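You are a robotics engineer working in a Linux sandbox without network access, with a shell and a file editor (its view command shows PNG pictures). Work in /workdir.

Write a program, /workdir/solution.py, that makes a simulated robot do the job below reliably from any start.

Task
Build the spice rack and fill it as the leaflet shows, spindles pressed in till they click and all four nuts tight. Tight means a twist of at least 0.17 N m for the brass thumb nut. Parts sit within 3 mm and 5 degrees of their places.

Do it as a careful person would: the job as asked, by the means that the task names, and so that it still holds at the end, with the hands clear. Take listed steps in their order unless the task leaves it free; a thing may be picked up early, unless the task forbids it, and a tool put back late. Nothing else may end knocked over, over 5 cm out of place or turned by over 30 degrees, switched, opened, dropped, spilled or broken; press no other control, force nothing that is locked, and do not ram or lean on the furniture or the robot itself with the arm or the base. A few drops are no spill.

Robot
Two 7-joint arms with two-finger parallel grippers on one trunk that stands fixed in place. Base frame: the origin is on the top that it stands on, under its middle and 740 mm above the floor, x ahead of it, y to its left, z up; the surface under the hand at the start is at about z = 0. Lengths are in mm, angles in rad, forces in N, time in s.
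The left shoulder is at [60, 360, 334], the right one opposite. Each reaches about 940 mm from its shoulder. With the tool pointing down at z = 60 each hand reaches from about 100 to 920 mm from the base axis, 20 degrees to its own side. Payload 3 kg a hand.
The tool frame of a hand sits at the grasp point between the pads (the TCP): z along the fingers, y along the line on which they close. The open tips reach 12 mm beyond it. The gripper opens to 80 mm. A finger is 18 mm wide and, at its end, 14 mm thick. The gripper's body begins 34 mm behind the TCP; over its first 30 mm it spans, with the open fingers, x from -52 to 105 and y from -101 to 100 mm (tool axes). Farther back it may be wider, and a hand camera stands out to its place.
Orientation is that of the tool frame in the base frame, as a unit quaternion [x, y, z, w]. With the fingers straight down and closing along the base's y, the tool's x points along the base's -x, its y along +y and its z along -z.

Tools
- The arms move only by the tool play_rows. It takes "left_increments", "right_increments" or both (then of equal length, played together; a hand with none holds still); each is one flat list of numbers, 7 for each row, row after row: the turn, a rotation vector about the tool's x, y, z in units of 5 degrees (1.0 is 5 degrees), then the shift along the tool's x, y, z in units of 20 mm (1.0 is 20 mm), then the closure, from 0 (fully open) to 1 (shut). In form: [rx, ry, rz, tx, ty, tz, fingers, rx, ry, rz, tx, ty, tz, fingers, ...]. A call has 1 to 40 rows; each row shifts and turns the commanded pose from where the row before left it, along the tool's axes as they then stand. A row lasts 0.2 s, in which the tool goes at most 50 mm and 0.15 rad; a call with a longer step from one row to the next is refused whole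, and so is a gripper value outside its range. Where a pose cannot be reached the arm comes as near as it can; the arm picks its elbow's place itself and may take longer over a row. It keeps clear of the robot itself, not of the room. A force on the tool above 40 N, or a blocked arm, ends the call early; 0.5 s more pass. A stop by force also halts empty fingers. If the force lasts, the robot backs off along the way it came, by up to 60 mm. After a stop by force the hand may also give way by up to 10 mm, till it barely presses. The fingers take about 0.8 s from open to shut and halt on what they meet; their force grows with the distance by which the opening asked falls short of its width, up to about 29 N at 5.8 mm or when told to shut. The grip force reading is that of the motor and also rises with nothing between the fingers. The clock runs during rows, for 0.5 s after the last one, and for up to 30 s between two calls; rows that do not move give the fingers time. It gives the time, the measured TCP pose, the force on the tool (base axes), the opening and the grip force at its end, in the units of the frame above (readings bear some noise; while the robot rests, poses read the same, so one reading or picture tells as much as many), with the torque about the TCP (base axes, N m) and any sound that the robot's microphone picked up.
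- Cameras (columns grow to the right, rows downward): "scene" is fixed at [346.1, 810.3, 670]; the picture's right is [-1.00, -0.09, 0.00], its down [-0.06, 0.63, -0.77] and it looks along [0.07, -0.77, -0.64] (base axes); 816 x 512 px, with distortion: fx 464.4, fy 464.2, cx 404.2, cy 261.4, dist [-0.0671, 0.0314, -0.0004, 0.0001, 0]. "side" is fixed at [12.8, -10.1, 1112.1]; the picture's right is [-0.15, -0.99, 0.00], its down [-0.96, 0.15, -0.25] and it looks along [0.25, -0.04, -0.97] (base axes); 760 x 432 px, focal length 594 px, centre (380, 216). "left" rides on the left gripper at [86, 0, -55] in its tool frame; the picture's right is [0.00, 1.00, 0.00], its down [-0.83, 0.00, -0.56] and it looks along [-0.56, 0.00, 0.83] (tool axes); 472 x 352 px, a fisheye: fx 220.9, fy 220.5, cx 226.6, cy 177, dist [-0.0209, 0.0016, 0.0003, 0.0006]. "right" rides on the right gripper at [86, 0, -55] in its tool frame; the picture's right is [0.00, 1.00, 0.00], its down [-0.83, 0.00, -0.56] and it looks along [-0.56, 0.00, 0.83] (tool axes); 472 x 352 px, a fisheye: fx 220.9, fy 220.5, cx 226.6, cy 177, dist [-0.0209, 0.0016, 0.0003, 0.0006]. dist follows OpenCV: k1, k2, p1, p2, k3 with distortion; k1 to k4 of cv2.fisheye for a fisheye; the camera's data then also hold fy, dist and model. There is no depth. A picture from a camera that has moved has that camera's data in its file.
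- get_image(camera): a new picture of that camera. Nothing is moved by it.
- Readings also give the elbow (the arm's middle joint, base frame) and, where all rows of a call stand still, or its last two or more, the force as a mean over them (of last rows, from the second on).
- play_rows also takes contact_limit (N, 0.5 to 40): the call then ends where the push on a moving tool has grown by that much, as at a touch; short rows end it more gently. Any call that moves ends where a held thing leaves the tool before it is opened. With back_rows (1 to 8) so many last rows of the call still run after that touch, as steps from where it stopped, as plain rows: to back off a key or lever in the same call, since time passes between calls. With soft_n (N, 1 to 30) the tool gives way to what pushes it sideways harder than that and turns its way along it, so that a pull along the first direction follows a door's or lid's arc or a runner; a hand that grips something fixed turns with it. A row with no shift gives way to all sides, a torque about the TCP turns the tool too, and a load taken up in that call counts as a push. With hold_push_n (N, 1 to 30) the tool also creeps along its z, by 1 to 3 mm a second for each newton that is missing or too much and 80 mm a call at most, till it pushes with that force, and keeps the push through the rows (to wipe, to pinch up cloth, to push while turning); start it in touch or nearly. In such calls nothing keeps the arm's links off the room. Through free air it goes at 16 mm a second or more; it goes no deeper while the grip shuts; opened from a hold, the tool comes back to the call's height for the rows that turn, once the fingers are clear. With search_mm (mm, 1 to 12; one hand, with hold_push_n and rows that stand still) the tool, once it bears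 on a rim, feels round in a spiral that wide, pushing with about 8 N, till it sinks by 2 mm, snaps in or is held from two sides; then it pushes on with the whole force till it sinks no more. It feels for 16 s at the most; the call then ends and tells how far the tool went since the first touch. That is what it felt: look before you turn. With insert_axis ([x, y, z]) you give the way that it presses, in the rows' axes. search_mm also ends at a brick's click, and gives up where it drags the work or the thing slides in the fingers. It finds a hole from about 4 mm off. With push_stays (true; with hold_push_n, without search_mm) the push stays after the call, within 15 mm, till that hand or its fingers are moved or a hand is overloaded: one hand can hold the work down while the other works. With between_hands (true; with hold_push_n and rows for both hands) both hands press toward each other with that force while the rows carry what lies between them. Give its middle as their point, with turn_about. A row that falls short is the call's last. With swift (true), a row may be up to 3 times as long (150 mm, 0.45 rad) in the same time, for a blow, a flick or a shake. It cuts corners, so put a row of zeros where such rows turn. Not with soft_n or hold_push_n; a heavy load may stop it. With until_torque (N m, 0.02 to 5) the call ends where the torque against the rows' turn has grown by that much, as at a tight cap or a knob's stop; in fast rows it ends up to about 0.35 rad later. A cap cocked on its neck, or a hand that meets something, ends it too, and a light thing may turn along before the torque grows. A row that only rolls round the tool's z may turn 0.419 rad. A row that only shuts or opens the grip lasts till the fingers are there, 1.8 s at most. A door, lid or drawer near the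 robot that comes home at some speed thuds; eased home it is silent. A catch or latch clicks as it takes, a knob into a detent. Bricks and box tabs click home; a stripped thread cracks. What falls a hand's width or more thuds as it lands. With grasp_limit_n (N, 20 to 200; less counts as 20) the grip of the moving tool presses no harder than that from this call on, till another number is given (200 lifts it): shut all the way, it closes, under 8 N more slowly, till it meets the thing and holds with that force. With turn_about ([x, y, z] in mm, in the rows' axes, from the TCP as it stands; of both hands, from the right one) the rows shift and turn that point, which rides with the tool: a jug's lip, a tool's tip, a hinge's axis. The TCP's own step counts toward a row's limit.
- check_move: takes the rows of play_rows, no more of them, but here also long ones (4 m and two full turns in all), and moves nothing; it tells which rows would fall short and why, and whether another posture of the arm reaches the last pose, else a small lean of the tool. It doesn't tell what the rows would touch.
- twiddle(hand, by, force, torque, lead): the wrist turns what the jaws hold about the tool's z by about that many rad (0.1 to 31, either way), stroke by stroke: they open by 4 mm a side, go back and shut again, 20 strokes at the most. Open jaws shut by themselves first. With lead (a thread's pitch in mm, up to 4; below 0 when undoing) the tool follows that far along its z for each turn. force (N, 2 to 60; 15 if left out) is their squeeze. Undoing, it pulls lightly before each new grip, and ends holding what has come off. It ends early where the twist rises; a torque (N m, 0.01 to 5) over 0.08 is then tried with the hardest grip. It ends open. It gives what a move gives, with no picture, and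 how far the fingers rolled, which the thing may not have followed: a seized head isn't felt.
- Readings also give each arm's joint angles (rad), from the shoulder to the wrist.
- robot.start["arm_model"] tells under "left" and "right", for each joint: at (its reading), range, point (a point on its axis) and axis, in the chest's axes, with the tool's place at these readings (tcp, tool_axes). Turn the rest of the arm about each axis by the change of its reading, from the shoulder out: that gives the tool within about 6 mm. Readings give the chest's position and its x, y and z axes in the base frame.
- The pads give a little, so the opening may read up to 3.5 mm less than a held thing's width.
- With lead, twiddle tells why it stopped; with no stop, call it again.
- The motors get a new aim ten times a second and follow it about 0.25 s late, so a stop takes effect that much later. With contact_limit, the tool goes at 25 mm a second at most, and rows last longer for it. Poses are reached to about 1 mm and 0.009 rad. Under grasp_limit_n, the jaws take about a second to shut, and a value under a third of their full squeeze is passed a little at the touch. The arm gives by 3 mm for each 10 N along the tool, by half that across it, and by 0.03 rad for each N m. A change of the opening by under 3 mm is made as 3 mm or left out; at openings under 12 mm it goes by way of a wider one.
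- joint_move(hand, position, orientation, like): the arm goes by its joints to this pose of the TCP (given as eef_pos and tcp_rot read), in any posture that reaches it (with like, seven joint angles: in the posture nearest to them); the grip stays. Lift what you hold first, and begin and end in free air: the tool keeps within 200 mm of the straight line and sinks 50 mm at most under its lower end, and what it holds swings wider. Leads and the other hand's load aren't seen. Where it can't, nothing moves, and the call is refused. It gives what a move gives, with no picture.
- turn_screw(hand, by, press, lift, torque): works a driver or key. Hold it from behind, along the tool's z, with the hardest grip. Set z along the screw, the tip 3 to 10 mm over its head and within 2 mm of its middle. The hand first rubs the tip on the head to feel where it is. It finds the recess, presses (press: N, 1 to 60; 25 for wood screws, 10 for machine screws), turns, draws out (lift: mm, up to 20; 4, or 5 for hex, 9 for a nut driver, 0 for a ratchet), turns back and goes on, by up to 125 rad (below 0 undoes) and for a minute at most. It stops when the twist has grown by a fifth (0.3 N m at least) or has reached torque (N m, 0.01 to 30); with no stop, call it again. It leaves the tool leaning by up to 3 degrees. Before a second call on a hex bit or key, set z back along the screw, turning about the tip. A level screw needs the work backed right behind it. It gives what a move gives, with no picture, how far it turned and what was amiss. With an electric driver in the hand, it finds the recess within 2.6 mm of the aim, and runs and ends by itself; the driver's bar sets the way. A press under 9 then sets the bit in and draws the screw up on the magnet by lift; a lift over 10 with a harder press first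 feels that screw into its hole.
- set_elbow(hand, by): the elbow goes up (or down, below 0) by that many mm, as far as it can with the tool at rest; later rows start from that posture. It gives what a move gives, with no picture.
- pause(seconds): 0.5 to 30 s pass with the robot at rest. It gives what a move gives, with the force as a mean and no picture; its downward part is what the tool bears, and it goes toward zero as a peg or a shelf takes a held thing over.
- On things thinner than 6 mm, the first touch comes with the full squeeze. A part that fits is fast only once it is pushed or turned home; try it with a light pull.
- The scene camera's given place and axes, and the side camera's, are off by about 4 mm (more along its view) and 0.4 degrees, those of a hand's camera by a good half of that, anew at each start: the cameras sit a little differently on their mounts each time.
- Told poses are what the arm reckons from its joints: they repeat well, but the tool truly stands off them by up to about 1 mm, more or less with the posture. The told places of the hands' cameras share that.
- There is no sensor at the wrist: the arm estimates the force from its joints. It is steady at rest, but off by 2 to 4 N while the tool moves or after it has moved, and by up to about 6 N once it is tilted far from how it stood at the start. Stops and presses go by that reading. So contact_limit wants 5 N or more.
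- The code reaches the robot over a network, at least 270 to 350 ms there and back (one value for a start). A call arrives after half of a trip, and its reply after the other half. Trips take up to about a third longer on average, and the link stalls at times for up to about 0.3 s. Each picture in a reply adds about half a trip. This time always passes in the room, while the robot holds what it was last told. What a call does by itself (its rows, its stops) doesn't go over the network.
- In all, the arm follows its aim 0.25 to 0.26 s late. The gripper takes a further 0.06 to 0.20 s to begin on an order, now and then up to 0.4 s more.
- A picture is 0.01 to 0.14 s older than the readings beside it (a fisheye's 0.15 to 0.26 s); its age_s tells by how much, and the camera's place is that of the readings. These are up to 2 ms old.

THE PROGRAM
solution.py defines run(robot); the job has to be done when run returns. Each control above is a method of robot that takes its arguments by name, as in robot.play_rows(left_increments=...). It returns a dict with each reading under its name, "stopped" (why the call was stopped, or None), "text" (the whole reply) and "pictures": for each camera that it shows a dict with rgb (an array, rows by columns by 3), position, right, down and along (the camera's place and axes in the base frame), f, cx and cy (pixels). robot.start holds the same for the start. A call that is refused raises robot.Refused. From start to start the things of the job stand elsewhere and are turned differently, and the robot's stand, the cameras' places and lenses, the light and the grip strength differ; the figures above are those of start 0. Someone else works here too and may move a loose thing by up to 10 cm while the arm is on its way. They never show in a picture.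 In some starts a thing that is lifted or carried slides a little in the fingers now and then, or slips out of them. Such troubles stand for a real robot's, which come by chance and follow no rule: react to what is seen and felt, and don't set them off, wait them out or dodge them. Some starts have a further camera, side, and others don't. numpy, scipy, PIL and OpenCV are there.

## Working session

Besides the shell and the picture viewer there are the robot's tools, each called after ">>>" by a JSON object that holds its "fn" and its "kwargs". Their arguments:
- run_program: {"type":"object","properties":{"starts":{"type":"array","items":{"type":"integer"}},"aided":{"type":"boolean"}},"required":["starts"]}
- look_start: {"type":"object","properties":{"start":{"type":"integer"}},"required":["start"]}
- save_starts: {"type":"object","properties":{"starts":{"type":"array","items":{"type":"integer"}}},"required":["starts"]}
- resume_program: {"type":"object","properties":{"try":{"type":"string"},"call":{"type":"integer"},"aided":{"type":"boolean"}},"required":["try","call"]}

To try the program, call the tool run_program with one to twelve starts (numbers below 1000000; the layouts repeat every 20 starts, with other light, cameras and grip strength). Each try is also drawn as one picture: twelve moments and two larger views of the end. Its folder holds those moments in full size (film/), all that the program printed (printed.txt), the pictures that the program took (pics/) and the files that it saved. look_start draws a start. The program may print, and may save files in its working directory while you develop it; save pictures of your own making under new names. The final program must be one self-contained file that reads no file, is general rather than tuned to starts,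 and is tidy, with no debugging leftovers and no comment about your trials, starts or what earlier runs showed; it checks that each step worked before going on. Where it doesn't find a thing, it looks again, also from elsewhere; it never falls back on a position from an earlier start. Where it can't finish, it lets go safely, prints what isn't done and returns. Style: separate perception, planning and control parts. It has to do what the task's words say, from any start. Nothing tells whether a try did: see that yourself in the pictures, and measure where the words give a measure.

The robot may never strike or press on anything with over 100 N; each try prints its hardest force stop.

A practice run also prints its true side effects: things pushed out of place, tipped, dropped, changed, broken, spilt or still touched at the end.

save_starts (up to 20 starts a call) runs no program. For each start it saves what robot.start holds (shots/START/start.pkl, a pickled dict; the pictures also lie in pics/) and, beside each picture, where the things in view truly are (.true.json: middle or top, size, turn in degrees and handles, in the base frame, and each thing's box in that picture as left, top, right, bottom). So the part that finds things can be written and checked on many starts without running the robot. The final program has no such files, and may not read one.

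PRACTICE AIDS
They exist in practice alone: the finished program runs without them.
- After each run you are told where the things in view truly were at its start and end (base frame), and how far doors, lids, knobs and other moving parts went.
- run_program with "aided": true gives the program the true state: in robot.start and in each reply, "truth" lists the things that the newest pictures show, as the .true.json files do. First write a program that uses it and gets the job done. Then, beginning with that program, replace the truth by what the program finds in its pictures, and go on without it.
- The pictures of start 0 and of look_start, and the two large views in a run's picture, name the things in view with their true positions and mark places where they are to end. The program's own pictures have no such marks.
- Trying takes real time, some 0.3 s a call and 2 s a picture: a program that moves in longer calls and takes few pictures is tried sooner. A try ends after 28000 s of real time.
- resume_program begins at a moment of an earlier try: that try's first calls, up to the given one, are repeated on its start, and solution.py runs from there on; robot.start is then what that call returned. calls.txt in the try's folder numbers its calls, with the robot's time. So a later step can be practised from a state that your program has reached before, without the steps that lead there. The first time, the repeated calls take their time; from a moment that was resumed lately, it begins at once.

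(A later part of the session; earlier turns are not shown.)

```bash
cd /workdir; cat src/f_grasps.py
```

```text
# ======================================================================================================
# Planning: grasps and transfers
# ======================================================================================================

DOWN = turn(y=np.pi)
CEILING = 108.0
TABLE_HALF_WIDTH = 420.0
TILTS = (0.0, 0.12, 0.24, 0.36, 0.48, 0.62, 0.76, 0.9, 1.1, 1.3, 1.5)


def raised(frame, height):
    return shift(z=height) @ frame


def tips_below(tilt):
    """How far the fingertips reach below the TCP of a hand that tilts about the line on which its jaws close."""
    return 12 * np.cos(tilt) + 9 * np.abs(np.sin(tilt))


def spins(count):
    return [turn(z=2 * np.pi * i / count) for i in range(count)]


def flips(height):
    return spins(2) + [spin @ shift(z=height) @ turn(x=np.pi) for spin in spins(2)]


def lying_grasps(radius, height, lower_height):
    """Grasps that take a round part where it lies: most of them can stand it up, the others only move it."""
    choices = [(height, tilt, 2 + abs(tilt - 0.8)) for tilt in TILTS[5:]] + [(lower_height, tilt, 3.5) for tilt in (1.57, 1.95, 2.3)]
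    grasps = []
    for z, tilt, cost in choices:
        offset = max(1.5 + tips_below(np.pi / 2 - tilt) - radius, 0)
        grasps += [(side * offset, z + offset / np.tan(tilt), side * tilt, cost) for side in (1, -1)]
    return grasps


class Hold:
    """How a kind of part is held: the TCP's height on it, the jaws' reading, and the freedom that is left.

    `turns` are the motions that leave the part as it is, and `offsets` maps places along the part to how
    unwelcome they are. The hand may tilt about the line on which its jaws close. `further` lists grasps
    of last resort, each as offset, height, tilt and cost. All of it refers to the part in the stance.
    """

    def __init__(self, height, width, turns, offsets, most_tilt, yaws=(0.0,), spare=18.0, further=(), stance=np.eye(4)):
        self.width, self.wide, self.loose, self.turns = width, width + spare, width + spare - 5, np.array(turns)
        tilts = sorted({sign * tilt for tilt in TILTS for sign in (1, -1) if tilt <= most_tilt})
        choices = [(x, max(height, 1.5 + tips_below(t)), t, cost + 2.5 * abs(t)) for x, cost in offsets.items() for t in tilts]
        choices += further
        self.grasps = inverse(stance) @ [on_table(x, 0, yaw, z) @ DOWN @ turn(y=t) for x, z, t, _ in choices for yaw in yaws]
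        self.costs = np.repeat([cost for *_, cost in choices], len(yaws))


RAIL_HOLD = Hold(13.5, 19.3, spins(2), {0: 0, -25: 0.5, 25: 0.5, -50: 1.2, 50: 1.2, -85: 3.0, 85: 3.0, -110: 5.0, 110: 5.0}, 0.9)
HOLDS = {
    'shelf': Hold(24.5, 12.5, spins(1), {0: 0}, 0.24, yaws=(np.pi / 2, -np.pi / 2), spare=27),
    'back board': Hold(50, 8.6, flips(60), {-28: 0, 0: 0.4, 28: 0.6, -55: 0.6, 55: 1.0, -85: 2.0, 85: 2.0}, 1.1),
    'spindle': Hold(54, 12.8, spins(24), {0: 0}, 0.9, further=lying_grasps(6.5, 48, 24)),
    'end board': Hold(44, 21.6, flips(50), {0: 0, -16: 0.5, 16: 0.5, -37: 3.0, 37: 3.0}, 1.3),
    'grooved rail': RAIL_HOLD,
    'bored rail': RAIL_HOLD,
    'nut': Hold(NUT_HEIGHT, 20.6, spins(24), {0: 0}, 0.9, further=lying_grasps(10.5, 8, 7) + [(x, 21.2, 1.0, 3 + x / 4) for x in (2, 5, 8)]),
    **{jar: Hold(85, 43.5, spins(24), {0: 0}, 0.48, further=lying_grasps(22, 85, 25)) for jar in JARS},
}
FLAT_HOLDS = {
    'back board': Hold(13.5, 59.6, flips(60), {0: 0, -20: 0.5, 20: 0.5}, 0.9, stance=STANCES['back board'][FLAT]),
    'end board': Hold(16.5, 49.6, flips(50), {-28: 0, 28: 0, 0: 1.0}, 0.9, stance=STANCES['end board'][FLAT]),
}
UNSTEADY = ('back board', 'spindle')


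def hold_for(thing):
    return FLAT_HOLDS[thing.kind] if thing.kind in BOARDS and thing.stance == FLAT else HOLDS[thing.kind]


class Seat:
    """Where a kind of part belongs on the shelf.

    `entry` tells how far above that it meets what it goes into, and `resting` how far above that it
    comes to rest before it is pressed or turned home.
    """

    def __init__(self, kind, place, entry, resting=0.0):
        self.kind, self.place, self.entry, self.resting = kind, place, entry, resting


def seats_of(jar_order):
    """The leaflet's steps, in their order."""
    return [Seat('back board', shift(0, STUD_Y, 12), 6),
            *(Seat('spindle', shift(x, -STUD_Y, 8), 10, 1.5) for x in SPINDLE_X),
            *(Seat('end board', on_table(x, 0, np.pi / 2, SHELF_TOP), 71) for x in (STUD_X, -STUD_X)),
            Seat('grooved rail', shift(0, STUD_Y, 68), 21), Seat('bored rail', shift(0, -STUD_Y, 68), 21),
            *(Seat('nut', shift(x * STUD_X, y * STUD_Y, 78), 11, 6) for x, y in ((1, 1), (-1, -1), (1, -1), (-1, 1))),
            *(Seat(f'{colour} jar', shift(x, 0, 10), 8) for colour, x in zip(jar_order, POCKET_X))]


class Stop:
    """One end of a transfer: the part's pose, and the arm's postures above it and at it."""

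    def __init__(self, cost, frame=None, postures=None):
        self.cost, self.frame, self.postures = cost, frame, postures


def stops_at(space, frames, grasps, opening, lifts, near=None):
    """For each grasp, the easiest way down to a part that may stand in any of the poses; the first lift is preferred."""
    hand = hand_spheres(opening)
    tools = frames @ grasps[:, None]
    tilts = np.arccos(np.clip(-tools[..., 2, 2], -1, 1))
    costs = 6 * shortfall(tools[..., 2, 3] - tips_below(tilts), -1, 1.4) + 2 * ramp(tilts, 0.9, 1.5)
    costs[(np.abs(tools[..., 2, 1]) > 0.1) | (tilts > 1.55)] = np.inf
    sound = np.isfinite(costs)
    if sound.any():
        costs[sound] += 2 * shortfall(space.hand_gaps(tools[sound], hand), 1.4, 8)
    postures, strains = np.zeros(costs.shape + (2, 7)), np.full(costs.shape, np.inf)
    for lift, extra in zip(lifts, (0.0, 1.0)):
        wanted = np.isfinite(costs) & (strains.min(1, keepdims=True) > 2 * extra)
        if wanted.any():
            found, strain = space.reach(np.stack([raised(tools[wanted], lift), tools[wanted]], 1), hand)
            better = strain + extra < strains[wanted]
            postures[wanted] = np.where(better[:, None, None], found, postures[wanted])
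            strains[wanted] = np.minimum(strain + extra, strains[wanted])
    costs += strains
    order = costs if near is None else costs + 0.25 * posture_distance(postures[:, :, 0], near)
    return [Stop(costs[i, j], frames[j], postures[i, j]) for i, j in enumerate(order.argmin(1))]


class Transfer:
    """One arm takes a thing to a goal: its seat, or for the time being a spot on the table."""

    def __init__(self, arm, thing, grasp, start, end, cost, goal, seat=None):
        self.arm, self.thing, self.grasp, self.start, self.end = arm, thing, grasp, start, end
        self.cost, self.goal, self.seat, self.hold = cost, goal, seat, hold_for(thing)


def bother_of_moving(thing):
    return 0.8 + thing.shape[0].half[0] / 70


def can_twirl(grasp):
    return tilt_of(DOWN @ grasp) < 0.11


def cheapest(options):
    options = [option for option in options if option is not None and np.isfinite(option.cost)]
    return min(options, key=lambda option: option.cost, default=None)


class Planner:
    """Chooses arms, grasps and places to put things by, from what is believed about the table."""

    def __init__(self, arms, bench):
        self.arms, self.bench = arms, bench

    def space(self, arm, *without, alone=False):
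        return Space(arm.chain, arm.other.chain, self.bench.solids(*without), None if alone else arm.other.body())

    def stops(self, arm, thing, hold, frame, grasps, opening, seat=None, without=(), near=None):
        """The ways down to a thing, if it stood at the frame."""
        space = self.space(arm, thing, *without, alone=True)
        solids = [solid.moved(frame) for solid in thing.shape]
        space.things += solids[thing.kind == 'shelf':]
        least_lift = max(seat.entry + 14, 36) if seat else 36
        full_lift = CEILING - min(solid.frame[2, 3] - solid.extent[2] for solid in solids)
        found = stops_at(space, frame @ hold.turns, grasps, opening, (max(full_lift, least_lift), least_lift), near)
        if seat and seat.kind == 'nut':
            for stop, grasp in zip(found, grasps):
                stop.cost += self._twirling(space, stop, grasp) if np.isfinite(stop.cost) else 0
        return found

    @staticmethod
    def _twirling(space, stop, grasp):
        """The strain of turning the hand all round over a stud; a hand that leans has to come again for that."""
        if not can_twirl(grasp):
            return 4.0 if tilt_of(DOWN @ grasp) > 0.55 else np.inf
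        postures = np.tile(stop.postures[1], (16, 1))
        postures[:, 6] = np.linspace(space.chain.low[6], space.chain.high[6], 16)
        of_hand, _, spare = space.gaps(postures, hand_spheres(36))
        return float(shortfall(of_hand.min(), 1.0, 1.5) + 1.5 * shortfall(spare.min(), 6, 35))

    def transfer(self, things, goal, seat=None, without=()):
        """The easiest way for one arm to bring one of the things straight to the goal."""
        hold, best = hold_for(things[0]), None
        on_stud = seat and seat.kind == 'nut' and things[0].seat is seat
        for low, high in ((-1, 0.0),) if on_stud else ((-1, 0.65), (0.65, 1.7), (1.7, np.inf)):
            chosen = np.flatnonzero((hold.costs > low) & (hold.costs <= high))
            for arm in self.arms:
                if not len(chosen) or best and best.cost < low + 0.6:
                    continue
                ends = self.stops(arm, things[0], hold, goal, hold.grasps[chosen], hold.loose, seat, without)
                usable = [(i, end) for i, end in zip(chosen, ends) if hold.costs[i] + end.cost < (best.cost if best else np.inf)]
                for thing in things if usable else ():
                    grasps = hold.grasps[[i for i, _ in usable]]
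                    starts = self.stops(arm, thing, hold, thing.frame, grasps, hold.wide, thing.seat, without)
                    best = cheapest([best] + [
                        Transfer(arm, thing, hold.grasps[i], start, end, hold.costs[i] + start.cost + end.cost, goal, seat)
                        for (i, end), start in zip(usable, starts)])
        return best

    def _table_poses(self, thing, stance=UPRIGHT):
        """Footings for a thing on the table before the robot, the spheres that it fills there, and how unhandy each is."""
        if stance != UPRIGHT:
            yaws = np.arange(-4, 4) * np.pi / 4
        else:
            yaws = [0.0] if thing.shape[0].is_round else yaw_of(thing.frame) + np.arange(-6, 6) * np.pi / 12
        frames = np.array([on_table(x, y, yaw) for yaw in yaws for x in range(160, 560, 20) for y in range(-400, 401, 20)])
        spheres = thing.bulk.moved(STANCES[thing.kind][stance]).spheres(25)
        centres = spheres[:, :3] @ frames[:, :3, :3].transpose(0, 2, 1) + frames[:, None, :3, 3]
        reach = np.array([np.linalg.norm(frames[:, :2, 3] - arm.chain.shoulder[:2], axis=1) for arm in self.arms])
        costs = ((np.maximum(330 - reach, 0) + np.maximum(reach - 640, 0)).sum(0) / 100
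                 + np.linalg.norm(frames[:, :2, 3] - (330, 0), axis=1) / 700)
        kept = (np.abs(centres[..., 1]) + spheres[:, 3]).max(1) < TABLE_HALF_WIDTH
        return frames[kept], (centres[kept], spheres[:, 3]), costs[kept]

    @staticmethod
    def _best_apart(frames, costs, count):
        best = []
        while len(best) < count and np.isfinite(costs.min()):
            best.append(frames[costs.argmin()])
            alike = frames[:, :2, 0] @ best[-1][:2, 0] > 0.8
            costs[alike & (np.linalg.norm(frames[:, :2, 3] - best[-1][:2, 3], axis=1) < 70)] = np.inf
        return best

    def free_spots(self, thing, stance, count, shun=()):
        """Poses for a thing in a stance on the open table, the roomiest and handiest first."""
        frames, spheres, costs = self._table_poses(thing, stance)
        costs += 2 * shortfall(gap_to_solids(*spheres, self.bench.solids(thing) + self.bench.fixed + list(shun)), 22, 110)
        return [frame @ STANCES[thing.kind][stance] for frame in self._best_apart(frames, costs, count)]

    def spots_for_load(self, arm):
        """Where an arm can set down what it holds, the easiest first; a spindle is best laid down, all else stood up."""
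        thing = arm.load
        spots = [] if arm.taken_from is None else [(4.0, arm.taken_from)]
        for stance in range(len(STANCES[thing.kind])):
            unwelcome = 3.0 * ((stance == UPRIGHT) == (thing.kind == 'spindle'))
            spots += [(unwelcome + 0.15 * rank, spot) for rank, spot in enumerate(self.free_spots(thing, stance, 12))]
        costs = [cost + self.stops(arm, thing, arm.hold, spot, inverse(thing.place)[None], arm.hold.loose)[0].cost
                 for cost, spot in spots]
        return [spots[i][1] for i in np.argsort(costs) if np.isfinite(costs[i])]

    def has_room(self, thing, frame):
        spheres = thing.bulk.moved(frame).spheres(25)
        return gap_to_solids(spheres[None, :, :3], spheres[:, 3], self.bench.solids(thing))[0] > 5

    def sites(self, count):
        """Poses for the shelf that leave a hand room to turn over each stud, even if parts have to make way."""
        bench = self.bench
        frames, spheres, costs = self._table_poses(bench.shelf)
        studs = np.array([(x, y, 130) for x in (-STUD_X, STUD_X) for y in (-STUD_Y, STUD_Y)])
        studs = studs @ frames[:, :3, :3].transpose(0, 2, 1) + frames[:, None, :3, 3]
        costs += (2 * shortfall(gap_to_solids(studs, 145.0, bench.fixed + bench.leaflet.solids()), 0, 70)
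                  + shortfall(gap_to_solids(*spheres, bench.solids(bench.shelf, *bench.loose())), 25, 90))
        for thing in bench.loose():
            costs += bother_of_moving(thing) * (1 - 0.9 * ramp(gap_to_solids(*spheres, thing.solids()), 22, 23))
        return self._best_apart(frames, costs, count)

    def in_the_way(self, site):
        """The loose parts that stand on a site for the shelf."""
        spheres = self.bench.shelf.shape[0].moved(site).spheres(25)
        return [thing for thing in self.bench.loose() if gap_to_solids(spheres[None, :, :3], spheres[:, 3], thing.solids()) < 17]

    def aside(self, thing, shun=(), stance=None):
        """A transfer of a loose thing to a free spot, in the stance that it has unless another is given."""
        best = None
        for spot in self.free_spots(thing, thing.stance if stance is None else stance, 5, shun):
            best = cheapest([best, self.transfer([thing], spot)])
            if best and best.end.cost < 1.5:
                break
        return best

    def relay(self, things, goal, seat, bound, stance=UPRIGHT):
        """A first leg to a free spot from where the thing can be brought to the goal, if both cost less than the bound."""
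        best = None
        for spot in self.free_spots(things[0], stance, 6 if stance == UPRIGHT else 10):
            second = self.transfer([Thing(things[0].kind, spot)], goal, seat, things)
            first = second and second.cost < bound - 1.5 and self.transfer(things, spot)
            if first and first.cost + second.cost + 1.5 < bound:
                best, bound = first, first.cost + second.cost + 1.5
                if second.start.cost < 1.5 and first.end.cost < 1.5:
                    break
        return best

    def clearing(self, things, goals, seat=None, shun=()):
        """A transfer that takes a loose thing out of the way, so that one of the things gets to one of the goals."""
        places = [thing.frame for thing in things] + goals[:1]
        distances = {other: min(other.solids()[0].distance(place[:3, 3]) for place in places) for other in self.bench.loose()}
        for other in sorted(distances, key=distances.get):
            if other not in things and distances[other] < 240:
                if any(self.transfer(things, goal, None if index else seat, [other]) for index, goal in enumerate(goals)):
                    radius = max(distances[other] + 50, 130)
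                    best = self.aside(other, [*shun, *(cylinder(radius, (0, 50), None, *place[:2, 3]) for place in places)])
                    if best:
                        return best
        return None

    def righting(self, thing, seat):
        """A transfer that gets a toppled part a step nearer to its seat."""
        stance = ON_END if thing.kind in BOARDS and thing.stance == FLAT else UPRIGHT
        if stance == UPRIGHT and thing.kind in ('nut', *UNSTEADY):
            goals = [self.bench.shelf.frame @ seat.place]
            direct = self.transfer([thing], goals[0], seat)
        else:
            goals, seat = self.free_spots(thing, stance, 2), None
            direct = self.aside(thing, stance=stance)
        if not goals or direct and direct.start.cost < 3:
            return direct
        return (self.relay([thing], goals[0], seat, direct.cost if direct else np.inf, thing.stance) or direct
                or self.clearing([thing], goals[:1] + self.free_spots(thing, thing.stance, 2), seat))

    def next_transfer(self, seat):
        """What to do next so that the seat gets its part."""
        things = [thing for thing in self.bench.of(seat.kind) if not thing.fitted and not thing.missing]
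        things = [thing for thing in things if thing.support is self.bench.shelf] or things
        for thing in [thing for thing in things if thing.stance != UPRIGHT]:
            things.remove(thing)
            transfer = self.righting(thing, seat)
            if transfer:
                return transfer
        if not things:
            return None
        goal = self.bench.shelf.frame @ seat.place
        direct = self.transfer(things, goal, seat)
        if direct and (direct.cost < 3 or direct.thing.seat is seat) or seat.kind in UNSTEADY:
            return direct or self.clearing(things, [goal], seat)
        return (self.relay(things, goal, seat, direct.cost if direct else np.inf) or direct
                or self.clearing(things, [goal] + self.free_spots(things[0], UPRIGHT, 2), seat))

    def hardship(self, frame, seats, bound):
        """How hard the rack would be to build on a shelf at the frame; infinite once that passes the bound."""
        shelf, total = self.bench.shelf, 0.0
        place, shelf.place = shelf.place, frame
        for seat in seats[11:7:-1] + seats[5::-1]:
            thing, hold = self.bench.of(seat.kind)[0], HOLDS[seat.kind]
            if thing.support is None:
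                easy = hold.costs < 0.7
                cost = min(stop.cost + extra for arm in self.arms for extra, stop in zip(hold.costs[easy], self.stops(
                    arm, thing, hold, frame @ seat.place, hold.grasps[easy], hold.loose, seat, self.bench.loose())))
            else:
                transfer = self.transfer(self.bench.of(seat.kind), frame @ seat.place, seat, self.bench.loose())
                cost = transfer.cost if transfer else np.inf
            total += max(cost - 1.5, 0)
            if total >= bound:
                break
        shelf.place = place
        return total if total < bound else np.inf

    def better_site(self, seats):
        """Where the shelf has to go for the hands to get at it, or None if it may stay."""
        shelf, best = self.bench.shelf, None
        bound = self.hardship(shelf.frame, seats, np.inf) - 4
        note(f'hardship {bound + 4:.1f}', 2)
        for site in self.sites(8) if bound > 0 else ():
            bother = sum(map(bother_of_moving, self.in_the_way(site)))
            if bother < bound and self.transfer([shelf], site, without=self.bench.loose()):
                hardship = bother + self.hardship(site, seats, bound - bother)
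                note(f'  site {np.round(site[:2, 3])} {np.degrees(yaw_of(site)):.0f} {bother:.1f} {hardship:.1f}', 3)
                if hardship < bound:
                    best, bound = site, hardship - 1
        return best

    def towards_site(self, site):
        """What to do next so that the shelf gets to the site."""
        shelf = self.bench.shelf
        shun = [shelf.shape[0].grown(15).moved(site)]
        for thing in self.in_the_way(site):
            return self.aside(thing, shun) or self.clearing([thing], self.free_spots(thing, thing.stance, 2, shun), shun=shun)
        return self.transfer([shelf], site) or self.clearing([shelf], [site], shun=shun)

    def hemmed_in(self, seats):
        """A transfer that takes a part away from where the growing rack would shut it in."""
        bench = self.bench
        loose = bench.loose()
        for thing in loose:
            if bench.shelf.solids()[0].distance(thing.frame[:3, 3]) < 140:
                hold = hold_for(thing)
                rack = [Thing(seat.kind, seat.place, bench.shelf) for seat in seats[:[s.kind for s in seats].index(thing.kind)]]
                bench.things += rack
                later = min(stop.cost + extra for arm in self.arms for extra, stop in zip(
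                    hold.costs, self.stops(arm, thing, hold, thing.frame, hold.grasps, hold.wide, None, loose)))
                del bench.things[-len(rack):]
                if later > 3.5:
                    best = self.aside(thing)
                    if best and best.cost < later - 1:
                        return best
        return None


# ======================================================================================================
# Planning: travel and places to look from
# ======================================================================================================

UNSEEN = [box((-100, 800), 2000, (0, 130)), box((440, 800), 2000, (0, 270))]
LOOKOUTS = [(170, 50), (400, 90), (400, 330), (350, 560), (130, 650)]
FURTHER_LOOKOUTS = [(280, -40), (470, 200), (280, 220), (300, 430), (480, 470), (240, 660), (0, 620)]
LOOKOUT_HEIGHT = 420.0


class Navigator:
    """Finds routes for the arms, and postures from which to look."""

    def __init__(self, bench):
        self.bench, self.random = bench, np.random.default_rng(0)

    def space(self, arm):
        unseen = UNSEEN if self.bench.leaflet.missing else []
        return Space(arm.chain, arm.other.chain, self.bench.solids() + unseen, arm.other.body())

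    def route(self, arm, goal):
        """Keeps above the height of all parts and well clear of everything, as far as there is a way to."""
        high, hand = self.space(arm), arm.hand()
        lowest = (arm.chain.spheres([arm.posture, goal], hand)[1][..., 2] - hand[:, 3]).min()
        if lowest > CEILING - 18:
            high.things.append(box((-200, 800), 2000, (0, CEILING - 25)))
        for space, margins in ((high, (25, 30, 15)), (self.space(arm), (20, 25, 8)), (self.space(arm), (12, 16, 2))):
            route = space.route(arm.posture, goal, hand, margins, self.random)
            if route:
                return route
        return None

    def ways_aside(self, arm, postures, hand):
        """Postures for the other arm that leave room for these, the best first; none if there is room."""
        def room(spheres):
            return min(gap_to_spheres(*spheres_of, spheres[None, :, :3], spheres[:, 3]).min(), 130)

        other = arm.other
        spheres_of = np.concatenate(arm.chain.spheres(postures, hand), 1), np.append(arm.chain.body[:, 3], hand[:, 3])
        rests = resting_postures(other.chain)
        rooms = np.array([room(other.chain.filled(rest, other.hand())) for rest in rests])
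        if other.tool[2, 3] > 380 and room(other.body()) > rooms.max() - 8:
            return []
        return rests[np.argsort(4 * np.arange(len(rests)) - rooms)]

    def lookouts(self):
        """Two rounds of spots to look from; the second differs each time."""
        return LOOKOUTS, FURTHER_LOOKOUTS + self.random.uniform(-35, 35, np.shape(FURTHER_LOOKOUTS))

    def lookout(self, arm, x, y):
        """A posture that has the camera look straight down from high above a spot, or None."""
        heading = np.arctan2(y - arm.chain.shoulder[1], x - arm.chain.shoulder[0])
        turns = np.array([0, 0.8, -0.8])
        tools = [[on_table(x, y, heading + np.pi / 2 + angle, LOOKOUT_HEIGHT) @ turn(x=np.pi) @ inverse(arm.lens.seat)]
                 for angle in turns]
        postures, strains = self.space(arm).reach(tools, arm.hand())
        best = (strains + np.abs(turns)).argmin()
        return postures[best, 0] if np.isfinite(strains[best]) else None

    def _ease(self, space, postures, hand):
        return space.strain(postures, hand) + 2 * shortfall(space.gaps(postures, hand)[0], 10, 20)

    def round_of(self, arm, frame):
        """Four postures above a thing that differ only by the wrist's turn."""
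        space, hand, chain = self.space(arm), arm.hand(), arm.chain
        space.other = None
        heading = np.arctan2(*(frame[:2, 3] - chain.shoulder[:2])[::-1])
        choices = np.array(list(itertools.product((0, 70, -70), (0, 70, -70), (0, 0.3, -0.3, 0.55))))
        tools = [[on_table(*frame[:2, 3], heading, 160 + 60 * abs(tilt)) @ shift(x, y) @ DOWN @ turn(y=tilt)] for x, y, tilt in choices]
        postures, strains = space.reach(tools, hand)
        rounds = np.repeat(postures, 4, 1)
        rounds[..., 6] = (chain.low[6] + chain.high[6]) / 2 + np.array([-2.2, -0.75, 0.75, 2.2])
        costs = strains + self._ease(space, rounds.reshape(-1, 7), hand).reshape(-1, 4).max(1) + np.abs(choices) @ (0.01, 0.01, 2)
        return rounds[costs.argmin()] if np.isfinite(costs.min()) else []

    def side_view(self, arm, posture, target):
        """A posture near the given one from which the camera sees a point from another side, or None."""
        space, chain = self.space(arm), arm.chain
        choices = np.array(list(itertools.product((1.57, -1.57, 1.05, -1.05, 2.1, -2.1), (0, 60))))
        tools = np.array([raised(chain.forward(posture)[0], height) @ turn(z=angle) for angle, height in choices])
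        seeds = posture + np.outer(choices[:, 0], np.eye(7)[6]) * chain.roll_sense
        postures, reached = chain.solve(tools, np.clip(seeds, chain.low, chain.high))
        eyes = (tools @ arm.lens.seat)[:, :3, 3]
        hidden = [nearest_hit(eye, unit(target - eye)[None], space.things)[0] < np.linalg.norm(target - eye) - 30 for eye in eyes]
        costs = (self._ease(space, postures, arm.hand()) + np.abs(np.abs(choices[:, 0]) - 1.57) + choices[:, 1] / 200
                 + 0.15 * posture_distance(postures, arm.posture) + 1.5 * np.array(hidden) + np.where(reached, 0, np.inf))
        return postures[costs.argmin()] if np.isfinite(costs.min()) else None
```

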